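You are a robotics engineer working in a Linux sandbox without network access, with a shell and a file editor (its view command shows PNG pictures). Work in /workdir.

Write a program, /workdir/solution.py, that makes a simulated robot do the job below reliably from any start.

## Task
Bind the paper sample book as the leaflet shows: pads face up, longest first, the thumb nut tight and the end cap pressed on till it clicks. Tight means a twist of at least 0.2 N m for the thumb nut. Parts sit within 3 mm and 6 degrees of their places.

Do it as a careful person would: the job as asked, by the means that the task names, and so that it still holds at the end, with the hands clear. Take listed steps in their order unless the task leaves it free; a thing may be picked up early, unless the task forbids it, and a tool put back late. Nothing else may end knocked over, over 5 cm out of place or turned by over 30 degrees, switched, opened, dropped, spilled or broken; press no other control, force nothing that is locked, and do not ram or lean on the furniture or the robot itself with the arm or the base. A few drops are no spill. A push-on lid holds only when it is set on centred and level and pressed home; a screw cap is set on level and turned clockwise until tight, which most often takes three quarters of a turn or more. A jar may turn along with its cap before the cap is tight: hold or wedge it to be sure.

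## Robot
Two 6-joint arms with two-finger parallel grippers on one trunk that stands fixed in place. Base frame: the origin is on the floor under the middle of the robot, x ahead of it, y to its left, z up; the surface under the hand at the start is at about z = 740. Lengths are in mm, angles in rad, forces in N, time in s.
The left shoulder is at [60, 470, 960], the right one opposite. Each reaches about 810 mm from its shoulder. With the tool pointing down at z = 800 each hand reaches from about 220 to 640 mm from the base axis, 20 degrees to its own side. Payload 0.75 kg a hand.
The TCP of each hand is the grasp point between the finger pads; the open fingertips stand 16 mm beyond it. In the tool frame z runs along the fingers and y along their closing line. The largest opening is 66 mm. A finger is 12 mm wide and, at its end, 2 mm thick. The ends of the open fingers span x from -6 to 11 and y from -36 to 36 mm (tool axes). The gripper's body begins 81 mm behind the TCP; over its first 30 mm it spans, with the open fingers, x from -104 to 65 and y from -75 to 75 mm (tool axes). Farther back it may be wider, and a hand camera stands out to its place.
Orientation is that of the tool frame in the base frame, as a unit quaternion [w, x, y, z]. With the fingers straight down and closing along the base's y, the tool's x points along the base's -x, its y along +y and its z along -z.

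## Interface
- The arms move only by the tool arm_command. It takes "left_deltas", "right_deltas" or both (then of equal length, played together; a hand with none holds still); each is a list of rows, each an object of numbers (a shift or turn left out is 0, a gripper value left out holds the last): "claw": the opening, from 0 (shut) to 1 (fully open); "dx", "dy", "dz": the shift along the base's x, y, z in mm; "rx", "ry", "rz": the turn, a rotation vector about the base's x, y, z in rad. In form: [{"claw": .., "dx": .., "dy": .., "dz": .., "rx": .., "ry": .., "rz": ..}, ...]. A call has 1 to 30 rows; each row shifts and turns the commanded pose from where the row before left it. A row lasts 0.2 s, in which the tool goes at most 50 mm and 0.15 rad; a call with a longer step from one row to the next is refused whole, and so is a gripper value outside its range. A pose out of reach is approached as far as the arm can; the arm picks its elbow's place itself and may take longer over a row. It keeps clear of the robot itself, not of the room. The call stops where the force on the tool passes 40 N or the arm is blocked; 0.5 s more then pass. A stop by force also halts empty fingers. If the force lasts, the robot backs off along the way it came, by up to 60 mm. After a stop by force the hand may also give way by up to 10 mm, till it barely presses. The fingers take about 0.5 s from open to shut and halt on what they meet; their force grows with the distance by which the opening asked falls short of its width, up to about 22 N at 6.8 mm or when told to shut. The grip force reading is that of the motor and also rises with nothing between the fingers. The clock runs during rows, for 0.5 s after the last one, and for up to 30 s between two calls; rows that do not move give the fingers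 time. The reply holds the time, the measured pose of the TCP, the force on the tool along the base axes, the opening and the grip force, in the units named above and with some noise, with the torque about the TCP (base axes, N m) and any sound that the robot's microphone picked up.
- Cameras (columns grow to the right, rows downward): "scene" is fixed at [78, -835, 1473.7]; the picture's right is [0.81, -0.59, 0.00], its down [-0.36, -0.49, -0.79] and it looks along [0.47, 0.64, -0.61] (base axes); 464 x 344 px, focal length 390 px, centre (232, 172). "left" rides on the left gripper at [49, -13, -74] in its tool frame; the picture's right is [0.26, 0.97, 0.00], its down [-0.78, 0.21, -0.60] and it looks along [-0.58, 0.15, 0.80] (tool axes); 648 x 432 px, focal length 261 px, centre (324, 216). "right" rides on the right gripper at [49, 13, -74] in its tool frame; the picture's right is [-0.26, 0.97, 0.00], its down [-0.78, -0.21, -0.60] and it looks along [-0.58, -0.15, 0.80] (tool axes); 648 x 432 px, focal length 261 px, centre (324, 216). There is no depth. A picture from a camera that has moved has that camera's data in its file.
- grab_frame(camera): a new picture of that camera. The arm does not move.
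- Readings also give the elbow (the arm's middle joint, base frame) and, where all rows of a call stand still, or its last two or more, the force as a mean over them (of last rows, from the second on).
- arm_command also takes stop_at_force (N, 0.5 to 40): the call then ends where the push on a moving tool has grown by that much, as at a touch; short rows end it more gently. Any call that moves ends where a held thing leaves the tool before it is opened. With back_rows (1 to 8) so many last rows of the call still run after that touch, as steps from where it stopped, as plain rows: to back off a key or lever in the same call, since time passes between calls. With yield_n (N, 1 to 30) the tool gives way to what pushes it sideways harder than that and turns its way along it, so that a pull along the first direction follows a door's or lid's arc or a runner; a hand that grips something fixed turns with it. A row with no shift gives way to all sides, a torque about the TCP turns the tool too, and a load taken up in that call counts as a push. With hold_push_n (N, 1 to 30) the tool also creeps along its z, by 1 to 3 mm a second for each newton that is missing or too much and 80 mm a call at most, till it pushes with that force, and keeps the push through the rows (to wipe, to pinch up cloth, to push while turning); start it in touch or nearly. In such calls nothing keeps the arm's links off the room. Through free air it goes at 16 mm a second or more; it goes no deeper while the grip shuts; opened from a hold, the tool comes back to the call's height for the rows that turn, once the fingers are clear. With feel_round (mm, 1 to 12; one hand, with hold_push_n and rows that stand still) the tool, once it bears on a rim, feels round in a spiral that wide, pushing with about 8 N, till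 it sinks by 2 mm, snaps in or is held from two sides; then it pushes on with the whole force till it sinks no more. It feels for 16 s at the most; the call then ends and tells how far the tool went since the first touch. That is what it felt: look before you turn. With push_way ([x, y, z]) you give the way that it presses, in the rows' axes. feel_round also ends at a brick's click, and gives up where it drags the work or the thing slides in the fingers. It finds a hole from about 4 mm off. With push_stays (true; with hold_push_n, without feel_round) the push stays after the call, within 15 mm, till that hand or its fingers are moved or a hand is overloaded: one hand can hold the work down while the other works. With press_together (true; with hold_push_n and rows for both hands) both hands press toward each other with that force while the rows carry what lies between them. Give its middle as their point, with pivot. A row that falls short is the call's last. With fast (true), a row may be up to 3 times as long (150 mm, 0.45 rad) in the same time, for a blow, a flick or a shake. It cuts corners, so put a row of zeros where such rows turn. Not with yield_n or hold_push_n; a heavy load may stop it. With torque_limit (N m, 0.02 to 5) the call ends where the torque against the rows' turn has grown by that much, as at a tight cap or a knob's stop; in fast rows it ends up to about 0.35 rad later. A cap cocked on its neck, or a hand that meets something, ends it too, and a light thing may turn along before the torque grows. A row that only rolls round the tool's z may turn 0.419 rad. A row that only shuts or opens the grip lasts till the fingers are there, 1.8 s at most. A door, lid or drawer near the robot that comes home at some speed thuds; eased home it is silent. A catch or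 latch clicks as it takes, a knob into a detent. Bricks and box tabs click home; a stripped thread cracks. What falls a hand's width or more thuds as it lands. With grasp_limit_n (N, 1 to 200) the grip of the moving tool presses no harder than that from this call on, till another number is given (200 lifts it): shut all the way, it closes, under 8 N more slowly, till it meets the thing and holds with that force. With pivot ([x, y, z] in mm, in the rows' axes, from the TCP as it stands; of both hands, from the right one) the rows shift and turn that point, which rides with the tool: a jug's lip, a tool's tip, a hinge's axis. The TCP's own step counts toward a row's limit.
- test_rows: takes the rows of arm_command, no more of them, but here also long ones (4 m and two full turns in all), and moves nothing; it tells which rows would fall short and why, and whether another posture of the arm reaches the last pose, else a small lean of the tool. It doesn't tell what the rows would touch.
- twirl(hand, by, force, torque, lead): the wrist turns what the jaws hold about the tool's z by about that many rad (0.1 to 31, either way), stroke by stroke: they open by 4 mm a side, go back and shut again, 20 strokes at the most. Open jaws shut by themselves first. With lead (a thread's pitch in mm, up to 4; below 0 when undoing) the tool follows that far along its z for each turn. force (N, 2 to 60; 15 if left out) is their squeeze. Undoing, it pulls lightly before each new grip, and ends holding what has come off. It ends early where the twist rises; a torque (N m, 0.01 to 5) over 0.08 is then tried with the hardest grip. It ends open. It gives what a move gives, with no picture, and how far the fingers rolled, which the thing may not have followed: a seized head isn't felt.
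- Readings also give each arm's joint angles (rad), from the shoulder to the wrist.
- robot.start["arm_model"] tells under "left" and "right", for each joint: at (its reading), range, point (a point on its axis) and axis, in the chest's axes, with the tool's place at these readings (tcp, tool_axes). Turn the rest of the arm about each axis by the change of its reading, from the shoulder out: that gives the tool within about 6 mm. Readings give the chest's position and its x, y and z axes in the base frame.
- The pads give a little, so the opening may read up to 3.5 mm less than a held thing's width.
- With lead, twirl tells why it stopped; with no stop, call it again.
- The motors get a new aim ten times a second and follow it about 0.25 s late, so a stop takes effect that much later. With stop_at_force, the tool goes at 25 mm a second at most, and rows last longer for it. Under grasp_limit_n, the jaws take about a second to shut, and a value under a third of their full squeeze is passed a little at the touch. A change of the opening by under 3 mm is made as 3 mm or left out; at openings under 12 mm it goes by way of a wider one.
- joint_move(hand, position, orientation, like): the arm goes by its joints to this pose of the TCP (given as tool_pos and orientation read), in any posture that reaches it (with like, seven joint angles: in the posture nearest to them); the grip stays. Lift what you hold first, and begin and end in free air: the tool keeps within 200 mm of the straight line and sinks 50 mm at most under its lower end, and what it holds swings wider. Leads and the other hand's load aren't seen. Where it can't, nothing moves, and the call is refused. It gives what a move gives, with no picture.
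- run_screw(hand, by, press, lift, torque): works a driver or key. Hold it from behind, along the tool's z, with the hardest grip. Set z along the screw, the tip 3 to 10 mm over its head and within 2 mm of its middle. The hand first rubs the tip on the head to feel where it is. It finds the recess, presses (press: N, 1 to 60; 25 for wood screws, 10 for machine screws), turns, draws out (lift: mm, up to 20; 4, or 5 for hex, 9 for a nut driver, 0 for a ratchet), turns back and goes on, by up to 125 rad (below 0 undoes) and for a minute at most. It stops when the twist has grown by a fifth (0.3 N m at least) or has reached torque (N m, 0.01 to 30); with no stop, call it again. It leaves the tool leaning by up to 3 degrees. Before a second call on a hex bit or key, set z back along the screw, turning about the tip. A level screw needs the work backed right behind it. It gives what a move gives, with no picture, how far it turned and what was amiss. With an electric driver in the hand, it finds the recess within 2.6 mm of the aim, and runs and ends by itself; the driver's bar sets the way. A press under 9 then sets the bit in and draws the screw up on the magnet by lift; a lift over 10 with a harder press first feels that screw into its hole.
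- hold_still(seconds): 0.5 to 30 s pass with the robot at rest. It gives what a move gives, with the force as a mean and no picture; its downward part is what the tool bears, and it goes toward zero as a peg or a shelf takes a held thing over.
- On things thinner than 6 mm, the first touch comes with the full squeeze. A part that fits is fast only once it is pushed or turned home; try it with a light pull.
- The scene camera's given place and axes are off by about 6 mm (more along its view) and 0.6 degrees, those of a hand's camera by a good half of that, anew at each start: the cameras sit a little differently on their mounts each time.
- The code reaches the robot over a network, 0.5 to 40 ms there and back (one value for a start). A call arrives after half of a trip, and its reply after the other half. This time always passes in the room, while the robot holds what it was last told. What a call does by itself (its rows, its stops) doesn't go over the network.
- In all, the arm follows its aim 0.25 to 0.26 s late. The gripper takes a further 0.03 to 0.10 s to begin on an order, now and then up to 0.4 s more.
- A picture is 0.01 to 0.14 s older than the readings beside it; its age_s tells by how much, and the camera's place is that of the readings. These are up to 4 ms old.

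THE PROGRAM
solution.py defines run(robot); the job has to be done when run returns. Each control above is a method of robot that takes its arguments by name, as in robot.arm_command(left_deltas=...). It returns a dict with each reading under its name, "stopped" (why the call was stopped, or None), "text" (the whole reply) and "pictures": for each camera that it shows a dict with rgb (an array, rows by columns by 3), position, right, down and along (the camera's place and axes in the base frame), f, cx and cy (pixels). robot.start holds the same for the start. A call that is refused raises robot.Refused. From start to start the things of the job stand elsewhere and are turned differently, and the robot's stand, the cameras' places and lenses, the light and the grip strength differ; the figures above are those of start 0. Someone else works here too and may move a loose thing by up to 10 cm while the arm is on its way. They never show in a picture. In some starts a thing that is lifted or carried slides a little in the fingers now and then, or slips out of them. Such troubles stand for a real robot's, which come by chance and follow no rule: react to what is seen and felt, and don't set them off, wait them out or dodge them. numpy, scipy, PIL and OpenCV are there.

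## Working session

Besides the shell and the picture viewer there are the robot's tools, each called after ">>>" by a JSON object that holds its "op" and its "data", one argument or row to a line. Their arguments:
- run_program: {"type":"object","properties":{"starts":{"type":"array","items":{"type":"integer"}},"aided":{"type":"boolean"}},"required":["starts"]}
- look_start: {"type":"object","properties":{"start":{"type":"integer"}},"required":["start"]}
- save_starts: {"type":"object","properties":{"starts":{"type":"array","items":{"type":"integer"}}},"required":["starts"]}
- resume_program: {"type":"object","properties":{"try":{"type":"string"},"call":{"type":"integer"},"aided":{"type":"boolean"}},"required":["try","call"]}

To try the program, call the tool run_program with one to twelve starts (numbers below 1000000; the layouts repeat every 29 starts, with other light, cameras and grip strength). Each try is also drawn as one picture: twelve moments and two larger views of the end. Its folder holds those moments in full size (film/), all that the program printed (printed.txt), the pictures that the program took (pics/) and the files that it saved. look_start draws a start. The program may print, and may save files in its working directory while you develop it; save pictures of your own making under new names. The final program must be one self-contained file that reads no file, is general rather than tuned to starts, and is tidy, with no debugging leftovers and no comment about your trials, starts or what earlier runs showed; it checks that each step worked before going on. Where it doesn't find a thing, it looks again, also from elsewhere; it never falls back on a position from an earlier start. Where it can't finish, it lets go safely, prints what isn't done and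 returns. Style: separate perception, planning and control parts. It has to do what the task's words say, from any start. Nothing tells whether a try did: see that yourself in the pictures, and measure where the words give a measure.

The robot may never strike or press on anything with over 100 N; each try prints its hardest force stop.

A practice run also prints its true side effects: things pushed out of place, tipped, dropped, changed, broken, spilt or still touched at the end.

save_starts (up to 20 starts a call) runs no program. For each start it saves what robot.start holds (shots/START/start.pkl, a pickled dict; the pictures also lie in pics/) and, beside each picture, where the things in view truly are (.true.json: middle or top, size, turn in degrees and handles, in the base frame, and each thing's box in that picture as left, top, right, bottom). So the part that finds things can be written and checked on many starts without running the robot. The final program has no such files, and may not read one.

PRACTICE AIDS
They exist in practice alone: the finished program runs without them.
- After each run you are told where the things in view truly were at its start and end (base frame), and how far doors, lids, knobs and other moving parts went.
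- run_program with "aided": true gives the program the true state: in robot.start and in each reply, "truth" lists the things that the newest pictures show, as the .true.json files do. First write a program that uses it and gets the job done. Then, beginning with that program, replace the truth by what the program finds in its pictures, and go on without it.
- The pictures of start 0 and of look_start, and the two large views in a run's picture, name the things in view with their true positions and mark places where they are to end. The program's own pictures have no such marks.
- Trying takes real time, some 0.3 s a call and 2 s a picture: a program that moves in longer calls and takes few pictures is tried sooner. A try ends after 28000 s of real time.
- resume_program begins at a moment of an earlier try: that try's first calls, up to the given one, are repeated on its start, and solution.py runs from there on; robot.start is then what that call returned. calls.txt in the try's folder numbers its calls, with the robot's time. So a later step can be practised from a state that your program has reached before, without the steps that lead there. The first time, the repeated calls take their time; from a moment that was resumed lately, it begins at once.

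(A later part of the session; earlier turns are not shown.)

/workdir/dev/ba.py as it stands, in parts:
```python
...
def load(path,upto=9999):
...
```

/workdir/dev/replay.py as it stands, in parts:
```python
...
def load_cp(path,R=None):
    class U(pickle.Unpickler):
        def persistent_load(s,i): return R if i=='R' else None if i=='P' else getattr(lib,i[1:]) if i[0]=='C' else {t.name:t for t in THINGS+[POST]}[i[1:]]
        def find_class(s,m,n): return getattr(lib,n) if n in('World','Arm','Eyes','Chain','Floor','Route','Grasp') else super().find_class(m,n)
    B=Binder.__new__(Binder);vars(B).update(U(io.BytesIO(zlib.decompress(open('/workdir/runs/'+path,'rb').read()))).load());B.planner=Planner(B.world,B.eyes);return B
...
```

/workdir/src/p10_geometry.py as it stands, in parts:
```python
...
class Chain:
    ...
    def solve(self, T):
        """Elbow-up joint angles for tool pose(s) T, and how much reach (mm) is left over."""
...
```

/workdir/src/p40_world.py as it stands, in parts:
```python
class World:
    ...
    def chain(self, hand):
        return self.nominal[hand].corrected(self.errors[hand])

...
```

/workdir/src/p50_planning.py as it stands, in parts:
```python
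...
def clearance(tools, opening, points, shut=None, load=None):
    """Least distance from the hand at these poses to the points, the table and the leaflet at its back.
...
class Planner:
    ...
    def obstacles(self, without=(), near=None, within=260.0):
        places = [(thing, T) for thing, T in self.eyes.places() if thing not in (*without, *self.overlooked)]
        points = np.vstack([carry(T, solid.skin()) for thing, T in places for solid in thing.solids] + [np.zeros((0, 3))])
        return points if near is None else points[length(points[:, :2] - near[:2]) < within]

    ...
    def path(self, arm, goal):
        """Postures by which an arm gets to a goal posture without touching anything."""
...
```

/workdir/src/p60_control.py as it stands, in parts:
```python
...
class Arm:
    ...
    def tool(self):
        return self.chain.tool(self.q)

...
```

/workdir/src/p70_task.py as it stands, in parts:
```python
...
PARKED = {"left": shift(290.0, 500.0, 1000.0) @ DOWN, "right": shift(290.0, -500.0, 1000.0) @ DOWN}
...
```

```bash
cd /workdir; sed -n 300,530p src/p70_task.py; cat dev/trace.py dev/nn.sh dev/raw.py dev/replay.py dev/sm.py
```

```text
                break
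            self.travel(arm, views[attempt % len(views)], 5.0)
            picture = self.eyes.picture(arm)
            self.eyes.measure_grip(arm, picture)
            if self.eyes.confirm(arm, picture, STAND):
                ends = [self.over_posts(arm, z) for z in (TALL_POST + 8.0, release_height(arm.held, arm.grip))]
                return np.isfinite(strain(arm.chain, np.array(ends), 8.0)).all()
            if attempt % 2:
                helper = next(hand for hand in self.arms if hand != arm.hand)
                self.inspect(self.use(helper), STAND, close=False)
                self.find(STAND)
                self.use(arm.hand)
        return False

    def line_up(self, arm):
        """Brings the held part to where a turn of the shoulder alone sets it on the tall post."""
        goal, hole = self.over_posts(arm, TALL_POST), arm.grip[:3, 3]
        q = arm.chain.solve(goal)[0]
        q[1] += 8.0 / arm.chain.jacobian(q)[2, 1]
        low = TALL_POST + 8.0 - self.offset(arm)[2, 3]
        if low > 0.0:
            arm.move(shift(z=low + 4.0) @ arm.tool(), free=False)
        arm.move(arm.chain.tool(q), 60.0)
        for allowed in np.linspace(0.5, 1.0, 5):
            wrist = arm.turns_to(goal, hole) * [0, 0, 0, 1, 1, 1]
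            miss = length(arm.chain.jacobian(arm.q)[:3] @ wrist)
            if miss > 3.5 or self.offset(arm)[2, 3] < TALL_POST + 2.5:
                arm.move(arm.chain.tool(q), 30.0)
            elif miss > allowed:
                arm.turn(wrist)
            else:
                break

    def mounted(self, arm):
        """Whether the held part looks to be on the tall post and, but for the cap, slides on down it."""
        if not self.reached(arm, TALL_POST - 4.5):
            return False
        if arm.held is CAP or self.on_post(arm, TALL_POST - 10.0):
            return True
        return arm.move(self.over_posts(arm, TALL_POST - 14.0), 40.0, free=False)[2] < 7.5

    def mount(self, arm):
        """Gets the held part's hole onto the tall post: by sight, and by feel where that is not enough."""
        for _ in range(3):
            if not self.aim(arm):
                return False
            self.line_up(arm)
            arm.lower(self.offset(arm)[2, 3] - TALL_POST + 4.5)
            short = self.offset(arm)[2, 3] - TALL_POST
            if short > 0.8:  # the joint's friction has held it back
                arm.lower(2.0 * short + 9.0)
            if self.mounted(arm):
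                return True
            arm.feel_round()
            if self.mounted(arm):
                return True
            self.rise(arm)
        return False

    def thread(self, arm):
        """Brings a pad, the cover or the plate from the tall post's tip down both posts."""
        past, aside = SHORT_POST - 4.5, np.zeros(2)
        for turn in (0.0, 0.0, 0.02, -0.02, 0.04, -0.04, 0.065, -0.065):
            if self.on_post(arm, past, 1):
                break
            arm.move(self.over_posts(arm, SHORT_POST + 4.0, aside, turn), 50.0, free=False)
            arm.move(self.over_posts(arm, SHORT_POST - 7.0, aside, turn), 20.0, free=False)
            if self.reached(arm, past, 1):
                break
            if not self.on_post(arm):
                return False
            aside = -0.6 * self.offset(arm)[:2, 3]
        else:
            return False
        arm.move(self.over_posts(arm, release_height(arm.held, arm.grip)), 50.0, free=False)
        return True

    def slip_on(self, arm):
        """Brings the nut down to just over the thread."""
        if not self.on_post(arm, THREAD_START + 12.0):
            arm.move(self.over_posts(arm, THREAD_START + 2.0), 30.0, free=False)
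        return True

    def press_on(self, arm):
        """Presses the cap home, harder and harder till it clicks."""
        arm.lower(max(0.0, self.offset(arm)[2, 3] - SEATS[CAP]))
        for force in (10.0, 16.0, 23.0, 30.0):
            if "snap" not in arm.heard:
                arm.press(force)
        return "snap" in arm.heard

    def regrip(self, arm, nut):
        """Shuts the fingers on the nut where it is seen near a guess, in the stand's frame; gives that pose."""
        for _ in range(3):
            picture = self.eyes.picture(arm)
            self.eyes.follow_stand(arm, picture)
            seen = self.eyes.on_stand(arm, picture, NUT, nut, [2.0, 2.0, 3.0] + [0.005] * 3)
            nut = nut if seen is None else shift(*seen[:3, 3])
            goal = self.planner.upright(arm.hand, carry(self.world.poses[STAND] @ nut, NUT_GRIP * UP), arm.q[5])
            if np.abs(difference(goal, arm.tool())[:3]).max() < 1.5:
                break
            arm.move(goal, 30.0)
        arm.relax(0.3)
        arm.set_opening(0.0)
        return nut if NUT.size[0] - arm.opening < 8.0 else None

    def stroke(self, arm, friction):
        """Turns the nut clockwise through one stroke, in small steps while it bears; tells whether it is tight."""
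        while arm.q[5] < STROKE / 2 - 0.1 and not arm.roll(STROKE / 2 - arm.q[5], torque_limit=0.12):
            twists = []
            while arm.q[5] < STROKE / 2 + 0.45 and (len(twists) < 4 or np.mean(twists[-4:]) > 0.1):
                arm.roll(0.03)
                twists.append(arm.twist() - friction)
                if sum(twists[-3:]) / 3 > TIGHT or sum(twists[-12:]) / 12 > 0.8 * TIGHT:
                    return True
                if len(twists) > 30:
                    return False
        return False

    def tighten(self, arm):
        """Screws down the nut that lies loose on the thread; tells whether it was there."""
        nut, frictions = shift(z=THREAD_START), []
        for _ in range(20):
            arm.relax()
            arm.roll(-STROKE / 2 - arm.q[5], 0.4)
            frictions.append(-arm.twist())
            nut = self.regrip(arm, nut)
            tight = nut is not None and self.stroke(arm, max(0.0, np.mean(frictions)))
            seated = tight and nut[2, 3] < SEATS[NUT] + 2.5
            if tight and not seated:  # it binds on the thread: back off and start it anew
                arm.roll(-STROKE / 2 - arm.q[5])
            self.let_go(arm, NUT.size[0] + 18.0)
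            if seated or nut is None:
                return seated
        raise Stuck("the thumb nut does not get tight")

    def check_seat(self, arm, part):
        """Looks whether a pad, the cover or the plate lies in its place on the stand."""
        seat = self.eyes.bound[part]
        for picture in self.looks(arm, STAND):
            seen = self.eyes.on_stand(arm, picture, part, seat, [0.5, 0.5, 2.0, 0.02, 0.02, 0.02])
            if seen is not None:
                miss = difference(seen, seat)
                if length(miss[:2]) < 2.5 and abs(miss[2]) < 3.0 and length(miss[3:]) < 0.08:
                    return True
        return False

    def finish(self, arm):
        """Lets go of a part that is on the posts and sees it home; tells whether it is."""
        part = arm.held
        self.let_go(arm, part.size[1] + 19.0)
        self.eyes.bound[part] = shift(z=SEATS[part])
        home = self.tighten(arm) if part is NUT else part is not CAP or "snap" in arm.heard
        self.rise(arm)
        if home and (part.body.round or self.check_seat(arm, part)):
            return True
        self.world.put(part, self.world.poses[STAND] @ self.eyes.bound.pop(part), World.UNKNOWN)
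        self.inspect(arm, part)
        return False

    def recover(self, arm):
        """Sees to a part that has left the fingers; tells whether it ends in its place."""
        if STAND in self.world.poses and self.on_post(arm):
            return self.finish(arm)
        part, last = arm.held, arm.tool() @ arm.grip
        self.let_go(arm)
        self.seek(arm, part, last)
        return False

    def attempt(self, part, waiting=()):
        """Takes a part one stage on: nearer, to a handier spot, or to its place; tells whether it is there.

        Where other parts are waiting for it to be out of their way, it goes to a free spot only.
        """
        self.bring_stand()
        self.find(part)
        route = self.planner.route(part, list(self.arms), not waiting)
        if route is None:
            self.free(part, waiting)
            return False
        arm = self.use(route.hand)
        route = self.approach(arm, part, route, not waiting)
        if route is None or not self.pick(arm, part, route.grasp):
            return False
        if route.spot is not None:
            self.put_down(arm, route.spot)
            return False
        arm.heard = ""
        if self.mount(arm) and {NUT: self.slip_on, CAP: self.press_on}.get(part, self.thread)(arm):
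            return self.finish(arm)
        self.set_aside(arm)
        return False

    def bind(self, part):
        for _ in range(16):
            try:
                home = self.attempt(part)
            except Dropped as drop:
                home = self.recover(*drop.args)
            if home:
                return
        raise Stuck(f"the {part.name} would not go on")

    def work(self):
        self.sweep(THINGS, whole=True)
        while self.to_do:
            self.bind(self.to_do[0])
            del self.to_do[0]

    def withdraw(self):
        """Puts down what is still held and takes the hands away."""
        for arm in self.arms.values():
            with suppress(Stuck, Dropped):
                if arm.held:
                    self.set_aside(arm)
            with suppress(Stuck, Dropped):
                self.rise(arm)
                self.park(arm)


def run(robot):
    binder = Binder(robot)
    try:
        binder.work()
    except Stuck as trouble:
        print(f"Stopped, because {trouble}. Not done: {', '.join(part.name for part in binder.to_do)}.")
    else:
        print("The book is bound.")
    finally:
        binder.withdraw()


# ---- development only ----
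import pickle as _pickle, time as _time, functools as _ft, traceback as _tb
np.set_printoptions(precision=2,suppress=True,linewidth=200)
class Recorder:
    def __init__(s,robot):
        s._r=robot; s.start=robot.start; s.Refused=robot.Refused; s.log=[('start',{},robot.start,0.)]; s.t=0; s.notes=[]; s.moves=[]; s.seen={}
    def __getattr__(s,name):
        f=getattr(s._r,name)
        def call(**kw):
            try: r=f(**kw)
            except s.Refused as e:
                s.log.append((name,kw,'refused: '+str(e),0)); note('REFUSED',name,str(e)[:150]); raise
            s.log.append((name,kw,r,_time.process_time())); s.t=r.get('time_s',s.t)
            ex=[l for l in r.get('text','').split('\n') if l and not l.startswith(('left','right','chest','time','stops so','truth'))]
            if ex and name!='grab_frame': note('!',name,*ex)
            for t in r.get('truth',[]):
                c=np.r_[t['centre'],t['yaw'],t['tilt']];n=t['name']
                if not any(k in n for k in('sample','cover','clamp p','thumb','end cap')): continue
                o=s.seen.get(n);s.seen[n]=c
                if o is not None and (np.abs(c-o)>[1.5,1.5,1.5,2.5,2.5]).any(): note('T',n.split()[0] if 'stand' not in n else 'stand',o,'->',c)
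            return r
        return call
_R=None;_depth=[0]
def note(*a):
    _R.notes.append(f"{_R.t:6.1f} #{len(_R.log)-1:<4d}"+' '*_depth[0]+' '.join(_f(x) for x in a))
def _f(x):
    if isinstance(x,Thing): return x.name.split()[0]
    if isinstance(x,Arm): return x.hand[0].upper()
    if isinstance(x,Route): return f"route[{x.hand} c{x.cost:.1f} {_g(x.grasp)} {'' if x.spot is None else _f(x.spot)}]"
    if isinstance(x,Grasp): return _g(x)
    if isinstance(x,Pull): return f'pull[{x.hand} {_f(x.tool)} {x.step} {_f(x.blocker)}]'
    if isinstance(x,Sighting): return f"sh{x.share:.2f} sc{x.score:.2f} sp{x.spill:.2f} mk{x.marks:.2f}"
    if isinstance(x,Picture): return 'pic'
    if isinstance(x,np.ndarray) and x.shape==(4,4): return f"({x[0,3]:.1f},{x[1,3]:.1f},{x[2,3]:.1f} y{np.degrees(heading(x)):.1f} s{np.degrees(min(slope(x),np.pi-slope(x))):.1f})"
    if isinstance(x,float): return f"{x:.2f}"
    if isinstance(x,(list,tuple)): return '['+' '.join(_f(y) for y in x[:5])+']'
    return str(x)
def _g(g):
    d=-g.tool[:3,2];return f"x{g.tool[0,3]:.0f} lean{np.degrees(np.arcsin(g.tool[2,0])):.0f} turn{np.degrees(np.arctan2(-g.tool[0,1],g.tool[1,1])):.0f} w{g.width:.0f}"
def _wrap(cls,name,after=None,enter=True):
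    f=getattr(cls,name,None)
    if f is None: return
    def g(self,*a,**k):
        if enter: note('>',name,*a)
        _depth[0]+=1
        try: r=f(self,*a,**k)
        finally: _depth[0]-=1
        x=after(self,r,*a,**k) if after else [r]
        if x is not None and (after or r is not None): note('<',name,*x)
        return r
    setattr(cls,name,g)
_D=np.array([1,1,1,57.3,57.3,57.3])
for _n in 'bind sweep inspect drag_stand haul free move_stand pull approach pick recover put_down aim thread check_seat press_on set_aside turn_over restore_stand tighten withdraw'.split(): _wrap(Binder,_n)
_wrap(Binder,'line_up',lambda s,r,arm,*a,**k:[difference(s.offset(arm),np.eye(4))*_D],False)
_wrap(Binder,'reached',lambda s,r,arm,h,*a,**k:[h,r,difference(s.offset(arm),np.eye(4))*_D if arm.held else ''],False)
_tn=Arm.turn
def _tn2(s,turns,*a,**k):
    q=s.q;_tn(s,turns,*a,**k);note('turn',(turns*1e3).round(1),'err',((s.q-q-turns)*1e3).round(1),s.chain.jacobian(q)[:3]@(s.q-q-turns))
Arm.turn=_tn2
import io as _io,os as _os
class _P(_pickle.Pickler):
    def persistent_id(s,o):
        if isinstance(o,Thing): return 'T'+o.name
        if isinstance(o,Recorder): return 'R'
        if isinstance(o,Planner): return 'P'
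        if isinstance(o,type) and globals().get(o.__name__) is o and o.__module__==World.__module__: return 'C'+o.__name__
class _U(_pickle.Unpickler):
    def persistent_load(s,i): return _R if i=='R' else None if i=='P' else globals()[i[1:]] if i[0]=='C' else {t.name:t for t in THINGS+[POST]}[i[1:]]
    def find_class(s,m,n): return globals()[n] if n in('World','Arm','Eyes','Chain','Floor','Route','Grasp') else super().find_class(m,n)
def checkpoint(B,name):
    b=_io.BytesIO();_P(b).dump(dict(vars(B)));import zlib;open(f'cp_{name}.pkl','wb').write(zlib.compress(b.getvalue(),1));note('checkpoint',name)
def restore(path):
    B=Binder.__new__(Binder);vars(B).update(_U(_io.BytesIO(__import__('zlib').decompress(open(path,'rb').read()))).load());B.planner=Planner(B.world,B.eyes);return B
_bd=Binder.bind
def _bd2(s,part):
    if part not in s.eyes.bound: checkpoint(s,part.name.split()[0])
    return _bd(s,part)
Binder.bind=_bd2
_wrap(World,'observe',lambda s,r,hand,th,g:[hand[0],th,g,s.poses[th]],False)
_wrap(Arm,'set_opening',lambda s,r,o:[s,float(o),s.opening] if o==0 else None,False)
_wrap(Arm,'move',lambda s,r,goal,*a,**k:[s,goal,r*_D,s.reply[s.hand+'_force']],False)
_mg=Eyes.measure_grip
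def _mg2(s,arm,pic,*a,**k):
    g0=arm.grip;r=_mg(s,arm,pic,*a,**k);note('grip',r,difference(inverse(g0)@arm.grip,np.eye(4))*_D,'tip',carry(inverse(arm.grip),FINGERTIP));return r
Eyes.measure_grip=_mg2
_ln=Arm.learn
def _ln2(s,aim,way):
    _R.moves.append((s.hand,len(_R.log)-1,s._before,aim,way,s.q,s.lag.copy()));_ln(s,aim,way)
Arm.learn=_ln2
_fo=Arm.follow
def _fo2(s,*a,**k):
    s._before=s.q;return _fo(s,*a,**k)
Arm.follow=_fo2
_wrap(Planner,'pull',None,False);_wrap(Arm,'feel_round');_wrap(Eyes,'on_stand',lambda s,r,arm,pic,part,*a:[part,None if r is None else difference(r,np.eye(4))*_D],False)
_wrap(Arm,'roll',lambda s,r,a,*x,**k:[float(a),r,s.q[5],s.twist(),s.opening],False)
_wrap(Arm,'press',lambda s,r,f:[f,s.tool(),s.reply[s.hand+'_force'],s.heard],False)
_ft0=Picture.fit
def _ft2(s,thing,*a):
    r=_ft0(s,thing,*a)
    if _VERBOSE and r: note('  fit',thing,r,r.pose)
    return r
_VERBOSE=False
Picture.fit=_ft2
_run=run
def run(robot):
    global _R
    _R=Recorder(robot)
    try: _run(_R)
    except Exception: note(_tb.format_exc());print(_tb.format_exc()[-600:])
    finally:
        open('notes.txt','w').write('\n'.join(_R.notes)+'\n')
        _pickle.dump(_R.seen,open('seen.pkl','wb'));_pickle.dump(_R.log,open('log.pkl','wb'));_pickle.dump(_R.moves,open('moves.pkl','wb'));print('cpu',round(_time.process_time()))
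#!/bin/bash
# nn.sh run from to [grep -v pattern]
awk -v a=$2 -v b=$3 '{n=substr($2,2)+0} (n>=a && n<=b)' /workdir/runs/$1/notes.txt | grep -v -E "${4:-XXXX}" | sed 's/  */ /g; s/^ *[0-9.]* //' | cut -c1-170
"""raw.py run:i,j,k ... -> sheet of raw pictures"""
import sys,pickle,cv2,numpy as np
ims=[]
for a in sys.argv[1:]:
    run,ids=a.split(':');L=pickle.load(open(f'/workdir/runs/{run}/log.pkl','rb'))
    for i in map(int,ids.split(',')):
        while L[i][0]!='grab_frame': i+=1
        im=L[i][2]['pictures'][L[i][1]['camera']]['rgb'][:,:,::-1].copy();cv2.putText(im,f'{run[-7:]} {i} {L[i][1]["camera"]}',(5,420),0,.6,(0,255,255),1);ims.append(im)
c=3 if len(ims)>4 else 2
while len(ims)%c: ims.append(ims[0]*0)
cv2.imwrite('/workdir/v/m.png',np.vstack([np.hstack(ims[i:i+c]) for i in range(0,len(ims),c)]))
"""replay a logged run through the current sources; hooks may be added by the importer"""
from lib import *
import lib,os
class Done(BaseException): pass
class Fake:
    class Refused(Exception): pass
    def __init__(s,run,stop=10**9):
        s.L=pickle.load(open(f'/workdir/runs/{run}/log.pkl','rb'));s.i=0;s.start=s.L[0][2];s.stop=stop
    def __getattr__(s,name):
        def call(**kw):
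            s.i+=1
            if s.i>=len(s.L) or s.i>s.stop: raise Done
            n,k,r,_=s.L[s.i]
            if n!=name: print('diverged at',s.i,name,n);raise Done
            if isinstance(r,str): raise s.Refused(r)
            return r
        return call
def replay(run,stop=10**9,onpic=None,cp=None):
    import re
    R=Fake(run,stop)
    if cp:
        R.i=int(re.search(r'#(\d+) +checkpoint '+cp,open(f'/workdir/runs/{run}/notes.txt').read()).group(1));B=load_cp(f'{run}/cp_{cp}.pkl',R)
        B.work=lambda:[B.bind(p) for p in PARTS if p not in B.eyes.bound]
    else: B=Binder(R)
    lib.note=lib.checkpoint=lambda *a:None
    if onpic:
        f=B.eyes.picture
        def g(arm,*a,**k):
            p=f(arm,*a,**k);onpic(R.i,B,arm,p);return p
        B.eyes.picture=g
    try: B.work()
    except (Done,Stuck): pass
    return B
import io,zlib
def load_cp(path,R=None):
    class U(pickle.Unpickler):
        def persistent_load(s,i): return R if i=='R' else None if i=='P' else getattr(lib,i[1:]) if i[0]=='C' else {t.name:t for t in THINGS+[POST]}[i[1:]]
        def find_class(s,m,n): return getattr(lib,n) if n in('World','Arm','Eyes','Chain','Floor','Route','Grasp') else super().find_class(m,n)
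    B=Binder.__new__(Binder);vars(B).update(U(io.BytesIO(zlib.decompress(open('/workdir/runs/'+path,'rb').read()))).load());B.planner=Planner(B.world,B.eyes);return B
def at(B,run,i,_c={}):
    """picture i of a run, seen with the state B"""
    if run not in _c: _c[run]=pickle.load(open(f'/workdir/runs/{run}/log.pkl','rb'))
    L=_c[run];hand=L[i][1]['camera'];arm=B.arms[hand]
    j=max(k for k in range(i) if isinstance(L[k][2],dict) and hand+'_tool_pos' in L[k][2]);arm.read(L[j][2])
    class R:
        def grab_frame(s,**k): return L[i][2]
    arm.swaying=False;B.eyes.robot=R();return arm,B.eyes.picture(arm)
"""summary of runs: verdict from the truth, retries and anomalies"""
import sys,re,glob,pickle,numpy as np,os
np.set_printoptions(precision=1,suppress=True,linewidth=200)
ORD='white pink yellow blue green orange purple cream red cover clamp thumb end'.split()
LEN=[168,157,146,135,124,113,102,91,80,70,56]
def verdict(d):
    last=pickle.load(open(d+'/seen.pkl','rb')) if os.path.exists(d+'/seen.pkl') else None
    if not last: return '?'
    g={('stand' if 'stand' in k else k.split()[0]):v for k,v in last.items()};S=g['stand'];a=np.radians(S[3]);R=np.array([[np.cos(a),np.sin(a)],[-np.sin(a),np.cos(a)]]);bad=[]
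    Z=[757.5+7*k for k in range(9)]+[819.5,825,835,853];X=[l/2-14 for l in LEN]+[0,0]
    for n,x,z in zip(ORD,X,Z):
        if n not in g: bad.append(n+'?');continue
        p=g[n];e=np.r_[R@(p[:2]-S[:2])+[70.2-x,0],p[2]-z];y=(p[3]-S[3]+180)%360-180
        if n=='clamp': y=(y+90)%180-90
        if n in('thumb','end'): y=0
        if np.abs(e).max()>3.0 or abs(y)>4 or p[4]>4 or (n=='end' and p[2]>853): bad.append(f'{n}{e}y{y}t{p[4]}')
    return 'OK' if not bad else 'BAD '+' '.join(bad[:3])+(' ...' if len(bad)>3 else '')
for pat in sys.argv[1:]:
  for d in sorted(glob.glob(f'/workdir/runs/{pat}*'),key=lambda d:(d.split('/')[-1][:3],int(d.split('start')[1]))):
    N=open(d+'/notes.txt').read().split('\n');part=None;ev=[];cnt={}
    for l in N:
        m=re.match(r'\s*([\d.]+) #(\d+) *(.*)',l)
        if not m:
            if 'Error' in l: ev.append(l)
            continue
        i,t=m.group(2),m.group(3)
        def add(x): ev.append(f'{part}#{i}:{x}')
        if t.startswith('> bind'): part=t.split()[2][:3];picks=0
        if t.startswith('> pick'):
            picks+=1
            if picks>2: add('pick%d'%picks)
        if t.startswith('< reached') and 'False' in t: add('miss'+t.split()[2][:2])
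        if t.startswith(('> sweep','> pull','> drag','> feel','> set_aside','> turn_over','> restore','> recover')) and part: add(t.split()[1])
        if t.startswith('< aim False') or t.startswith('< check_seat False'): add(t.split()[1]+'F')
        if t.startswith('grip False'): add('gripF')
        if t.startswith('grip True'):
            v=np.array(re.search(r'\[(.*?)\]',t).group(1).split(),float)
            if np.abs(v[:3]).max()>3.0 or np.abs(v[3:]).max()>4: add(f'slid{np.abs(v[:3]).max():.0f}mm{np.abs(v[3:]).max():.0f}deg')
        if t.startswith('!') and not any(k in t for k in('snap','torque grew','since the first')): add(t[2:90].replace('arm_command','').replace('the commanded pose is now the measured one',''))
        if t.startswith('T '):
            n=t.split()[1];o,c=[np.array(x.split(),float) for x in re.findall(r'\[(.*?)\]',t)]
            if (n[:3]!=part and np.abs(o-c)[:3].max()>6 and (n=='stand' or c[2]<757 and o[2]<757 and n!='white')) or (c[4]>30 and o[4]<=30 and c[2]<775): add(f'T {n}{o}->{c}')
    print(d.split('/')[-1],N[-2].split()[0],verdict(d),open(d+'/printed.txt').read().strip().replace('\n',' | ')[-200:]);print('    ','; '.join(ev[:40]))
```

```bash
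cd /workdir/dev; ./nn.sh 030_start39 205 232 'turn \['; echo; ./nn.sh 030_start10 205 224 'turn \['
```

```text
#205 T green [394. 42. 756. -97. 0.] -> [394. 43. 788. -96. 0.]
#205 < move L (401.9,90.8,805.1 y83.5 s23.0) [ 0.15 0.43 -1.8 0.13 0.17 0.2 ] [0.60 -0.60 -8.50]
#206 grip True [ 0.46 -0.2 0.2 -0.16 0.08 -0.38] tip [3.69 0.19 2.64]
#206 < pick True
#206 > aim L
#207 T green [394. 43. 789. -96. 0.] -> [395. 43. 873. -96. 0.]
#208 T green [395. 43. 873. -96. 0.] -> [ 332. -142. 901. -96. 2.]
#209 T green [ 332. -142. 901. -96. 2.] -> [ 330. -142. 877. -96. 0.]
#209 < move L (338.9,-93.1,893.8 y83.6 s23.0) [-1.53 -0.16 -0.77 -0. 0.29 -0.11] [-6.80 10.30 2.20]
#210 grip True [ 0.12 0.12 -0.22 0.07 0.21 -0. ] tip [3.57 0.08 2.87]
#210 < observe l stand sh0.44 sc0.92 sp0.04 mk0.81 (360.5,-75.6,753.9 y-96.4 s0.0)
#210 < aim True
#211 T green [ 330. -142. 877. -96. 0.] -> [ 353. -124. 859. -97. 1.]
#211 < move L (361.1,-76.2,880.0 y83.4 s23.8) [-0.06 0.39 -4.97 0.51 0.14 -0.15] [17.00 -23.10 -1.40]
#211 < line_up [ 0.46 0.66 103.04 0.28 -0.07 -0.15]
#212 T green [ 353. -124. 859. -97. 1.] -> [ 352. -122. 849. -97. 0.]
#213 grip True [ 0.1 0.04 -0.09 0.07 -0.02 -0.01] tip [3.47 0.05 2.96]
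#213 < observe l stand sh0.32 sc0.97 sp0.08 mk0.84 (360.5,-75.7,753.9 y-96.4 s0.0)
#213 < reached 95.50 True [-0.82 -0.76 93.59 -0.15 0.55 -0.24]
#214 T green [ 352. -122. 849. -97. 0.] -> [ 353. -124. 841. -96. 0.]
#214 < move L (360.6,-75.3,858.1 y83.6 s23.2) [ 0.31 -0.13 -0.84 0.14 -0.06 0.07] [3.10 -4.40 6.40]
#214 > thread L
#215 T green [ 353. -124. 841. -96. 0.] -> [ 353. -123. 833. -96. 0.]
#215 < move L (360.6,-75.3,849.1 y83.6 s23.2) [ 0.4 -0.12 -0.09 0.12 -0.07 -0.12] [3.60 -5.80 5.60]
#216 T green [ 353. -123. 833. -96. 0.] -> [ 353. -123. 822. -96. 0.]
#216 < move L (360.6,-75.3,838.1 y83.6 s23.2) [ 0.37 0.28 -0.69 0.13 0.05 -0.13] [4.10 -5.10 5.10]
#217 grip True [ 0.03 0.01 -0.07 0.03 -0.01 0.04] tip [3.44 0.04 3.03]
#217 < observe l stand sh0.34 sc1.00 sp0.06 mk0.69 (360.9,-76.7,753.9 y-96.8 s0.0)
#217 < reached 68.50 True [-1.41 -0.15 65.18 -0.01 0.14 0.24]
#218 T green [ 353. -123. 821. -96. 0.] -> [ 353. -123. 786. -97. 0.]
#218 < move L (360.9,-76.3,801.7 y83.3 s23.2) [ 0.4 0.9 -0.28 0.15 0.1 -0.1 ] [3.10 -1.30 7.60]
#218 < thread True
#220 < move L (360.4,-75.3,890.0 y83.4 s23.0) [ 0.06 1.22 0.41 0.13 -0.03 0.34] [-2.10 2.80 -9.40]
#220 > check_seat L green
#222 < move L (337.9,-78.3,867.8 y-30.0 s17.2) [-0.61 0.58 -1.36 0.08 0.17 -0.06] [-9.40 20.10 -0.20]
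#223 < observe l stand sh1.00 sc0.92 sp0.03 mk0.79 (361.0,-75.7,753.9 y-96.7 s0.0)
#223 < on_stand green [ 0.47 0.37 30.73 -0.22 0.26 -0.3 ]
#223 < check_seat True
#223 checkpoint orange
#223 > bind orange
#224 ! joint_move stopped (left hand): the force on the tool passed its limit at 40 N (the readings are from after the stop); the commanded pose is now the measured one
#224 T stand [ 350. -144. 797. -96. 0.] -> [ 344. -103. 797. -112. 0.]
#224 T white [ 350. -144. 757. -96. 0.] -> [ 342. -102. 757. -114. 0.]
#224 T pink [ 351. -139. 764. -96. 0.] -> [ 345. -97. 764. -114. 0.]
#224 T yellow [ 352. -133. 771. -96. 0.] -> [ 347. -92. 771. -114. 0.]
#224 T blue [ 353. -127. 778. -96. 0.] -> [ 349. -87. 778. -114. 0.]
#224 T green [ 353. -123. 785. -97. 0.] -> [ 351. -82. 785. -115. 0.]
#226 < move L (388.3,2.0,926.7 y-0.8 s11.3) [-1.27 -0.77 0.85 -0.1 0.28 0.08] [-1.40 2.90 -9.90]
#227 > approach R orange route[right c1.2 x8 lean11 turn-0 w48 ] True
#227 > inspect R orange (528.0,-313.8,767.5 y80.7 s11.5)
#229 < move R (525.3,-355.5,819.4 y90.0 s17.2) [-0.08 -0.28 0.81 -0.22 -0.14 0.15] [-14.20 -1.00 2.50]
#230 < observe r orange sh1.00 sc1.00 sp0.01 mk1.00 (529.3,-306.0,752.0 y-99.4 s0.0)
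#230 < inspect pic
#230 < observe r cream sh0.74 sc1.00 sp0.04 mk1.00 (504.2,-513.6,752.0 y-111.5 s0.0)
awk: fatal: cannot open file `/workdir/runs/030_start10/notes.txt' for reading: No such file or directory
```

```bash
cd /workdir/dev; ls ../runs | tail -30; cat lib.py; cat > k2.py <<'E'
from replay import *
B=load_cp('030_start39/cp_orange.pkl')
arm=B.arms['left'];P=B.planner
goal=arm.chain.solve(PARKED['left'])[0]
print(arm.q,goal)
way=P.path(arm,goal);print(way)
pts=P.obstacles([])
L=pickle.load(open('/workdir/runs/030_start39/log.pkl','rb'))
print(L[224][1]);print(L[224][2]['text'])
a=arm.q
for b in way:
    for q in np.linspace(a,b,14):
        T=arm.chain.tool(q);print(T[:3,3],clearance(T,arm.opening,pts))
    a=b
E
python3 k2.py
```

```text
028_start14
028_start16
028_start17
028_start27
028_start28
028_start6
029_start10
029_start13
029_start23
029_start24
029_start25
029_start26
029_start28
029_start29
029_start32
029_start35
029_start37
029_start40
030_start28
030_start30
030_start31
030_start33
030_start34
030_start36
030_start38
030_start39
030_start41
030_start47
030_start57
030_start86
import glob,pickle,json,sys,time
for _f in sorted(glob.glob(__import__('os').environ.get('SRC','/workdir/src')+'/p*.py')): exec(compile(open(_f).read(),_f,'exec'))
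np.set_printoptions(precision=2,suppress=True,linewidth=170)
def qT(r,h):
    q=r[h+'_orientation'];return pose(Rotation.from_quat([q[1],q[2],q[3],q[0]]).as_matrix(),r[h+'_tool_pos'])
def camT(p): return from_axes([p['right'],p['down'],p['along']],p['position'])
def start(s): return pickle.load(open(f'/workdir/shots/{s}/start.pkl','rb'))
def true_poses(things):
    out={}
    for t in things:
        for th in THINGS:
            if t['name'].split()[0]==th.name.split()[0] or (th is STAND and 'stand' in t['name']):
                T=level(*t['centre'],np.radians(t['yaw']))@shift(-th.body.middle[0]);T[2,3]=t['foot_top_z'][0]-th.body.low[2];out[th]=T
    return out
def truth_at(s):
    return true_poses([t for c in('scene','left','right') for t in json.load(open(f'/workdir/shots/{s}/pics/000_{c}.true.json'))['things']])
def draw(pic,sights,scale=2,mask=True):
    im=np.clip(pic.image*170,0,255).astype(np.uint8)
    if mask: im[pic.clear==0,2]=np.maximum(im[pic.clear==0,2],80)
    im=cv2.resize(im,None,fx=scale,fy=scale,interpolation=cv2.INTER_CUBIC)[:,:,::-1].copy()
    for f in sights:
        if f is None: continue
        for u,m in zip(pic.project(carry(f.pose,f.edges.points)),f.matched):
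            cv2.circle(im,tuple(np.round((u+.5)*scale-.5).astype(int).tolist()),1,(0,255,0) if m else (0,0,255),-1)
    return im
def sheet(ims,cols,out='/workdir/v/m.png'):
    ims=list(ims)
    while len(ims)%cols: ims.append(ims[0]*0)
    cv2.imwrite(out,np.vstack([np.hstack(ims[i:i+cols]) for i in range(0,len(ims),cols)]))
[-1.13  0.86  0.88  0.1   1.17  2.5 ] [ 0.15 -0.4   2.17 -0.08  1.38  0.17]
[array([ 0.15, -0.4 ,  2.17, -0.08,  1.38,  0.17])]
{'hand': 'left', 'position': [288.14983312151236, 488.5199235148216, 1013.7458248835247], 'orientation': [0.02842631766254008, -0.0017467418492548756, 0.9988673909088223, -0.038115990555964145], 'like': [-0.1542579153177, -0.4519143766369299, 0.0, 2.168105285424267, 0.08552164515827956, 1.3813463060913589, -0.16502381881809844]}
time_s: 256.5
left_tool_pos: [384.3, 8.0, 875.4]
left_orientation: [0.043, 0.997, -0.004, 0.06]
left_force: [-14.3, 16.3, -1.6]
left_ft_torque: [0.47, 0.02, 0.0]
left_grip_width: 66.0
left_grasp_force: 0.1
left_joint angles: [0.977, 0.735, 0.0, 1.07, -0.056, 1.199, -2.157]
left_elbow: [197.0, 266.9, 1142.9]
right_tool_pos: [286.5, -496.0, 1004.2]
right_orientation: [0.009, 0.013, 1.0, 0.016]
right_force: [-0.6, 0.9, -0.1]
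right_ft_torque: [-0.03, 0.11, -0.01]
right_grip_width: 66.0
right_grasp_force: 0.1
right_joint angles: [-0.145, -0.426, 0.0, 2.178, 0.035, 1.379, -0.127]
right_elbow: [-9.2, -460.2, 1258.0]
chest position: [0.1, -0.0, 960.1]
chest axes: [[1.0, 0.0001, 0.0], [-0.0001, 1.0, 0.0001], [0.0, -0.0001, 1.0]]
stops so far: 1, the hardest at 40 N
stopped (left hand): the force on the tool passed its limit at 40 N (the readings are from after the stop); the commanded pose is now the measured one
[337.55 -78.84 866.86] [15.72]
[378.55 -32.75 890.33] [20.09]
[411.87  17.9  912.19] [74.61]
[436.96  71.75 932.23] [145.48]
[453.55 127.38 950.25] [160.66]
[461.59 183.34 966.07] [173.39]
[461.31 238.22 979.55] [207.71]
[453.18 290.69 990.53] [217.13]
[437.89 339.54 998.93] [225.94]
[ 416.34  383.72 1004.65] [233.07]
[ 389.57  422.37 1007.63] [279.43]
[ 358.75  454.86 1007.85] [308.04]
[ 325.14  480.79 1005.3 ] [312.89]
[ 290.  500. 1000.] [303.93]
```

```bash
cd /workdir/dev; ./nn.sh 030_start36 255 360 'turn \[' | head -150
```

```text
#255 T blue [ 455. -137. 835. -83. 0.] -> [ 455. -137. 822. -83. 0.]
#255 < move R (447.1,-91.6,836.4 y96.8 s11.5) [ 0.57 0.32 -0.41 0.14 -0.19 -0.11] [-3.40 -2.70 4.90]
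#256 grip True [-0.1 0.08 0.08 -0.06 -0.05 -0.01] tip [ 2.12 -0.1 1.78]
#256 < observe r stand sh0.27 sc0.64 sp0.33 mk0.78 (446.5,-84.1,753.9 y-82.3 s0.1)
#256 < reached 68.50 True [-0.29 0.43 65.83 0.07 0.07 -1.05]
#257 T blue [ 455. -137. 822. -83. 0.] -> [ 455. -137. 779. -83. 0.]
#257 < move R (447.4,-91.7,792.8 y97.7 s11.6) [ 0.2 0.55 0.01 0.2 0.19 -0.46] [1.80 2.90 6.20]
#257 < thread True
#259 < move R (447.6,-91.1,890.0 y97.2 s11.8) [-2.19 -1.41 -6.92 -0.48 0.65 0.07] [-0.30 0.00 -9.40]
#259 > check_seat R blue
#262 < observe r stand sh1.00 sc0.84 sp0.26 mk0.70 (446.4,-84.2,753.9 y-83.2 s0.1)
#262 < on_stand blue [-0.6 0.51 23.16 -0.32 0.23 0.55]
#262 < check_seat True
#262 checkpoint green
#262 > bind green
#263 > approach L green route[left c10.5 x43 lean11 turn180 w48 (332.0,72.0,740.0 y-90.0 s0.0)] True
#263 > inspect L green (458.9,83.7,767.4 y-73.1 s11.4)
#265 < move L (456.4,92.2,811.5 y-73.1 s11.4) [-0.03 -0.99 0.2 -0.24 0.04 -0. ] [-11.50 9.80 2.30]
#266 < observe l green sh0.80 sc1.00 sp0.01 mk1.00 (446.2,124.8,751.9 y-73.2 s0.0)
#266 < inspect pic
#266 < observe l purple sh0.91 sc0.99 sp0.00 mk1.00 (370.1,319.4,752.0 y-98.3 s0.0)
#266 < observe l cover sh1.00 sc0.98 sp0.28 mk1.00 (451.1,288.5,752.0 y-97.4 s0.0)
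#266 < approach route[left c8.5 x43 lean11 turn180 w48 (332.0,72.0,740.0 y-90.0 s0.0)]
#266 > pick L green x43 lean11 turn180 w48
#267 < move L (457.9,86.3,781.1 y-73.1 s11.4) [-1.09 -1.71 -0.43 -0.43 0.06 -0.02] [-13.80 14.00 4.70]
#268 < move L (458.3,84.9,774.2 y-73.1 s11.4) [-0.03 -1.26 -0.03 -0.33 0.01 -0. ] [-16.80 13.10 4.20]
#269 < move L (458.7,83.6,767.4 y-73.1 s11.4) [ 0.17 -0.12 -0.21 -0.21 -0.05 -0. ] [-10.10 9.40 4.00]
#270 < set_opening L 0.00 46.90
#271 T green [463. 77. 756. -73. 0.] -> [461. 79. 783. -73. 1.]
#271 < move L (459.8,83.2,802.3 y-73.2 s11.5) [-1.73 1.93 -7.26 0.69 0.77 0.05] [-2.60 1.50 -9.80]
#272 grip True [ 0.33 -0.13 0.05 0.05 -0.06 0.05] tip [48.97 0.08 0.61]
#272 < pick True
#272 > put_down L (332.0,72.0,740.0 y-90.0 s0.0)
#273 T green [461. 79. 783. -73. 1.] -> [334. 24. 774. -90. 1.]
#275 grip True [0.11 0. 0.11 0.04 0.03 0.01] tip [48.87 0.07 0.52]
#276 T green [333. 24. 773. -90. 1.] -> [333. 24. 754. -90. 0.]
#276 < move L (332.0,28.7,765.2 y-90.1 s11.4) [-0.7 0.97 0.06 0.16 0.04 0.03] [0.00 1.20 5.00]
#277 T green [333. 24. 754. -90. 0.] -> [335. 23. 744. -90. 0.]
#277 < move L (332.0,28.7,755.5 y-90.1 s11.4) [ 0.91 -0.28 0.11 -0.01 -0.21 -0.03] [-8.00 11.70 5.30]
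#279 < move L (333.0,37.1,800.0 y-90.3 s11.5) [ 1.43 0.83 -3.55 0.49 -0.11 -0.01] [10.60 -15.20 -7.30]
#280 > approach R green route[right c1.8 x11 lean23 turn-0 w48 ] True
#280 > inspect R green (332.9,61.1,755.5 y90.1 s22.9)
#283 < move R (332.8,43.6,796.9 y90.1 s22.9) [ 0.43 -1.45 -0.12 0.01 -0.06 0.05] [0.90 1.80 4.20]
#284 < observe r green sh1.00 sc0.99 sp0.01 mk1.00 (332.0,71.7,740.0 y-90.0 s0.0)
#284 < inspect pic
#284 < approach route[right c-0.2 x11 lean23 turn-0 w48 ]
#284 > pick R green x11 lean23 turn-0 w48
#285 < move R (332.0,55.6,768.0 y90.0 s22.9) [-0.58 -0.74 -0.77 0.16 -0.06 -0.23] [-8.80 -15.00 5.80]
#286 < move R (332.0,58.3,761.6 y90.0 s22.9) [-0.11 -0.26 -0.39 -0.16 -0.03 0.11] [-9.60 -17.30 4.60]
#287 < move R (332.0,61.1,755.1 y90.0 s22.9) [ 0.16 1.33 1.17 0.15 0.07 -0.03] [-4.60 -9.90 5.50]
#289 < set_opening R 0.00 47.40
#290 T green [335. 22. 744. -90. 0.] -> [334. 21. 771. -90. 1.]
#290 < move R (333.0,62.2,790.9 y90.1 s22.8) [-1.74 -0.99 -7.96 -0.73 0.53 0.22] [-1.00 -0.70 -8.50]
#291 grip True [ 0.39 -0.08 0.23 -0.06 -0.09 -0.25] tip [0.81 0.08 2.35]
#291 < pick True
#291 > aim R
#292 T green [334. 21. 771. -90. 1.] -> [334. 21. 871. -90. 1.]
#293 T green [334. 21. 871. -90. 1.] -> [ 437. -153. 877. -83. 0.]
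#295 grip True [ 0.14 0.04 0.07 -0.08 0.06 -0.02] tip [0.66 0.04 2.29]
#295 < observe r stand sh0.32 sc0.88 sp0.37 mk0.91 (446.7,-84.4,753.9 y-83.2 s0.1)
#295 < aim True
#296 T green [ 437. -154. 877. -83. 0.] -> [ 455. -132. 865. -83. 0.]
#296 < move R (448.9,-92.3,877.5 y97.5 s23.2) [ 0.02 -1.15 0.1 -0.3 0.21 0.12] [-14.20 -11.70 0.20]
#297 T green [ 455. -132. 865. -83. 0.] -> [ 456. -130. 865. -83. 1.]
#298 T green [ 456. -130. 865. -83. 1.] -> [ 454. -131. 865. -83. 1.]
#299 T green [ 454. -131. 865. -83. 1.] -> [ 456. -131. 866. -84. 1.]
#299 < line_up [ -0.73 2.07 109.33 0.64 0.43 0.02]
#300 T green [ 456. -131. 866. -84. 1.] -> [ 454. -132. 849. -83. 4.]
#301 grip True [-0.39 0.02 -0.1 0. 4.3 0.08] tip [0.87 0.02 2.46]
#301 < reached 95.50 True [ 0.17 0.52 95.49 -0.45 4.05 0.12]
#302 T green [ 454. -132. 849. -83. 4.] -> [ 454. -131. 843. -84. 0.]
#302 < move R (447.7,-92.3,856.2 y97.1 s18.5) [ 0.55 0.78 -0.25 0.21 -0.04 -0.14] [-15.00 -12.20 0.00]
#302 > thread R
#303 T green [ 454. -131. 843. -84. 0.] -> [ 454. -131. 833. -84. 0.]
#303 < move R (447.7,-92.3,847.2 y97.1 s18.5) [ 0.45 0.93 -0.71 0.13 -0. -0.21] [-6.10 -5.80 3.40]
#304 T green [ 454. -131. 833. -84. 0.] -> [ 454. -132. 824. -84. 0.]
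#304 < move R (447.7,-92.4,836.2 y97.1 s18.5) [ 0.26 0.18 0.33 -0.02 0.34 -0.23] [-3.50 -1.20 5.50]
#305 grip True [ 0.08 0.09 0.18 0. -0.26 -0.06] tip [ 0.8 -0.08 2.28]
#305 < observe r stand sh0.26 sc1.00 sp0.32 mk0.84 (446.6,-84.1,753.9 y-83.5 s0.1)
#305 < reached 68.50 True [ 0.23 0.41 66.78 -0.27 -0.19 -0.04]
#306 T green [ 454. -132. 824. -84. 0.] -> [ 454. -131. 787. -84. 0.]
#306 < move R (447.5,-92.2,799.5 y96.9 s18.8) [ 0.9 0.56 0.82 -0.15 -0.03 0.01] [2.20 0.40 6.20]
#306 < thread True
#307 T green [ 454. -131. 787. -84. 0.] -> [ 454. -132. 785. -84. 0.]
#308 < move R (448.2,-91.7,890.0 y96.9 s18.6) [ 0.54 1.55 -5.55 -0.2 0.03 0.04] [-0.10 -0.90 -8.60]
#308 > check_seat R green
#311 < observe r stand sh1.00 sc0.84 sp0.24 mk0.72 (446.5,-84.4,753.9 y-83.5 s0.1)
#311 < on_stand green [-0.55 0.75 29.74 -0.46 0.2 0.09]
#311 < check_seat True
#311 checkpoint orange
#311 > bind orange
#311 > approach R orange route[right c1.3 x8 lean11 turn-0 w48 ] True
#311 > inspect R orange (502.3,-291.0,767.6 y81.4 s11.5)
#314 < observe r orange sh1.00 sc1.00 sp0.01 mk1.00 (503.5,-283.1,752.1 y-98.6 s0.0)
#314 < inspect pic
#314 < observe r cream sh0.92 sc0.95 sp0.06 mk1.00 (453.6,-452.8,752.0 y-94.1 s0.0)
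#316 < move R (500.9,-299.8,811.7 y81.5 s11.5) [ 0.27 0.62 0.84 0.01 -0.12 0.03] [-6.90 -3.00 3.90]
#317 < observe r orange sh1.00 sc1.00 sp0.01 mk1.00 (503.4,-283.0,752.1 y-98.5 s0.0)
#317 < approach route[right c-0.7 x8 lean11 turn-0 w48 ]
#317 > pick R orange x8 lean11 turn-0 w48
#318 < move R (501.8,-293.7,781.3 y81.5 s11.5) [ 0.36 -0.44 0.61 0.14 0.01 -0.08] [-12.00 -5.00 5.60]
#319 < move R (502.0,-292.3,774.5 y81.5 s11.5) [ 1.41 0.48 1.06 0.18 -0.07 -0.1 ] [-11.90 -5.00 5.40]
#320 < move R (502.2,-290.9,767.6 y81.5 s11.5) [ 1.61 0.98 1.26 0.13 -0.46 -0.12] [2.70 -0.50 6.40]
#322 < set_opening R 0.00 47.40
#323 T orange [ 499. -324. 756. -100. 0.] -> [ 498. -325. 786. -100. 0.]
#323 < move R (503.7,-290.5,802.9 y81.2 s11.5) [-0.79 -0.25 -4.05 -0.03 0.15 -0.48] [-0.30 -0.40 -9.60]
#324 grip True [ 0.44 -0.04 -0.24 0.34 -0.63 -0.91] tip [1.37 0.06 1.37]
#324 < pick True
#324 > aim R
#325 T orange [ 498. -325. 787. -100. 0.] -> [ 457. -170. 874. -84. 0.]
#327 grip True [-0.02 0.02 -0.03 -0.01 0.16 -0.05] tip [1.39 0.04 1.4 ]
#327 < observe r stand sh0.43 sc0.67 sp0.30 mk0.69 (446.6,-84.4,753.9 y-83.5 s0.1)
#327 < aim True
#328 T orange [ 458. -170. 875. -84. 0.] -> [ 453. -126. 862. -84. 1.]
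#328 < move R (448.5,-90.4,877.9 y97.3 s12.4) [-1.18 -0.24 -2.06 -0.22 0.12 -0.12] [-16.00 -14.10 -1.30]
#329 < line_up [ -1.16 1.28 106.9 0.76 0.44 -0.2 ]
#330 T orange [ 454. -125. 863. -84. 1.] -> [ 454. -125. 857. -84. 1.]
#331 grip True [-0.02 0.02 0.04 0.07 -0.07 -0.02] tip [1.42 0.02 1.36]
#331 < observe r stand sh0.15 sc0.96 sp0.42 mk0.00 (446.7,-84.6,753.9 y-83.6 s0.1)
#331 < reached 95.50 False [ -1.07 1.22 100.32 0.55 0.11 -0.22]
#331 > feel_round
#332 ! arm_command the right tool went since the first touch: [0.1, -0.2, -28.3] stopped in row 3 (right hand): it sank and bears again, or is held from two sides; the co
#332 T orange [ 454. -125. 857. -84. 1.] -> [ 454. -126. 829. -84. 0.]
#333 grip True [-0.04 0.05 0.24 0.12 -0.36 0. ] tip [ 1.46 -0.03 1.11]
#333 < reached 95.50 True [ 0. 0. 72.01 0.22 -0.41 -0.4 ]
#333 > thread R
#335 T orange [ 454. -126. 829. -84. 0.] -> [ 454. -126. 832. -84. 0.]
#335 < move R (448.8,-90.6,846.6 y97.1 s12.3) [-0.06 0.11 -1.58 -0.35 0.03 0.17] [-7.10 -6.00 -6.60]
#336 T orange [ 454. -126. 832. -84. 0.] -> [ 454. -126. 830. -84. 1.]
#336 < move R (448.8,-90.6,835.6 y97.1 s12.3) [ 0.29 0.26 5.64 0.13 0.39 -0.01] [2.70 1.90 17.00]
#337 grip True [ 0.09 0.03 0.24 0.33 -1.37 -0.06] tip [ 1.4 -0.05 0.84]
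#337 < observe r stand sh0.27 sc0.64 sp0.32 mk0.89 (447.3,-83.9,753.8 y-82.2 s0.1)
#337 < reached 68.50 False [-0.52 0.88 72.03 -0.07 -1.13 -1.41]
#338 < move R (448.1,-91.6,846.2 y98.4 s13.7) [ 0.22 0.91 -3.78 -0.04 0.24 -0.21] [15.90 14.30 -1.90]
#339 T orange [ 454. -126. 829. -83. 1.] -> [ 454. -126. 824. -83. 2.]
#339 < move R (448.1,-91.6,835.2 y98.4 s13.7) [ 0.34 0.66 0.82 0.3 0.15 -0.5 ] [2.30 1.20 6.30]
#340 grip True [ 0.09 0.04 -0.13 0.08 -2.03 -0.06] tip [ 1.34 -0.08 0.92]
#340 < reached 68.50 True [-0.3 -0.03 66.71 -0.04 -1.72 -0.56]
#341 T orange [ 454. -126. 824. -83. 2.] -> [ 454. -126. 794. -83. 1.]
#341 < move R (448.6,-91.7,805.5 y98.4 s15.7) [-0.42 0.61 0.35 -0.37 0.08 -0.37] [-2.70 -2.80 6.60]
#341 < thread True
#342 T orange [ 454. -126. 794. -83. 1.] -> [ 454. -126. 792. -83. 0.]
#343 < move R (448.1,-90.8,890.0 y98.1 s15.5) [-0.38 0.15 -6.03 -0.27 -0.03 -0.03] [-0.50 -0.30 -8.30]
#343 > check_seat R orange
#345 < move R (461.6,-119.1,867.7 y120.0 s17.2) [-0.71 0.3 -2.37 -0.1 0.19 0.21] [-14.70 -8.90 1.40]
#352 < check_seat False
#352 > inspect R orange
#354 < move R (440.8,-147.3,856.3 y60.0 s17.2) [ 0.56 1.54 1.4 0.23 -0.34 -0.07] [-2.00 -2.50 3.50]
#355 < observe r orange sh0.88 sc0.92 sp0.00 mk0.00 (446.6,-84.3,789.3 y-82.6 s0.0)
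#355 < inspect pic
```

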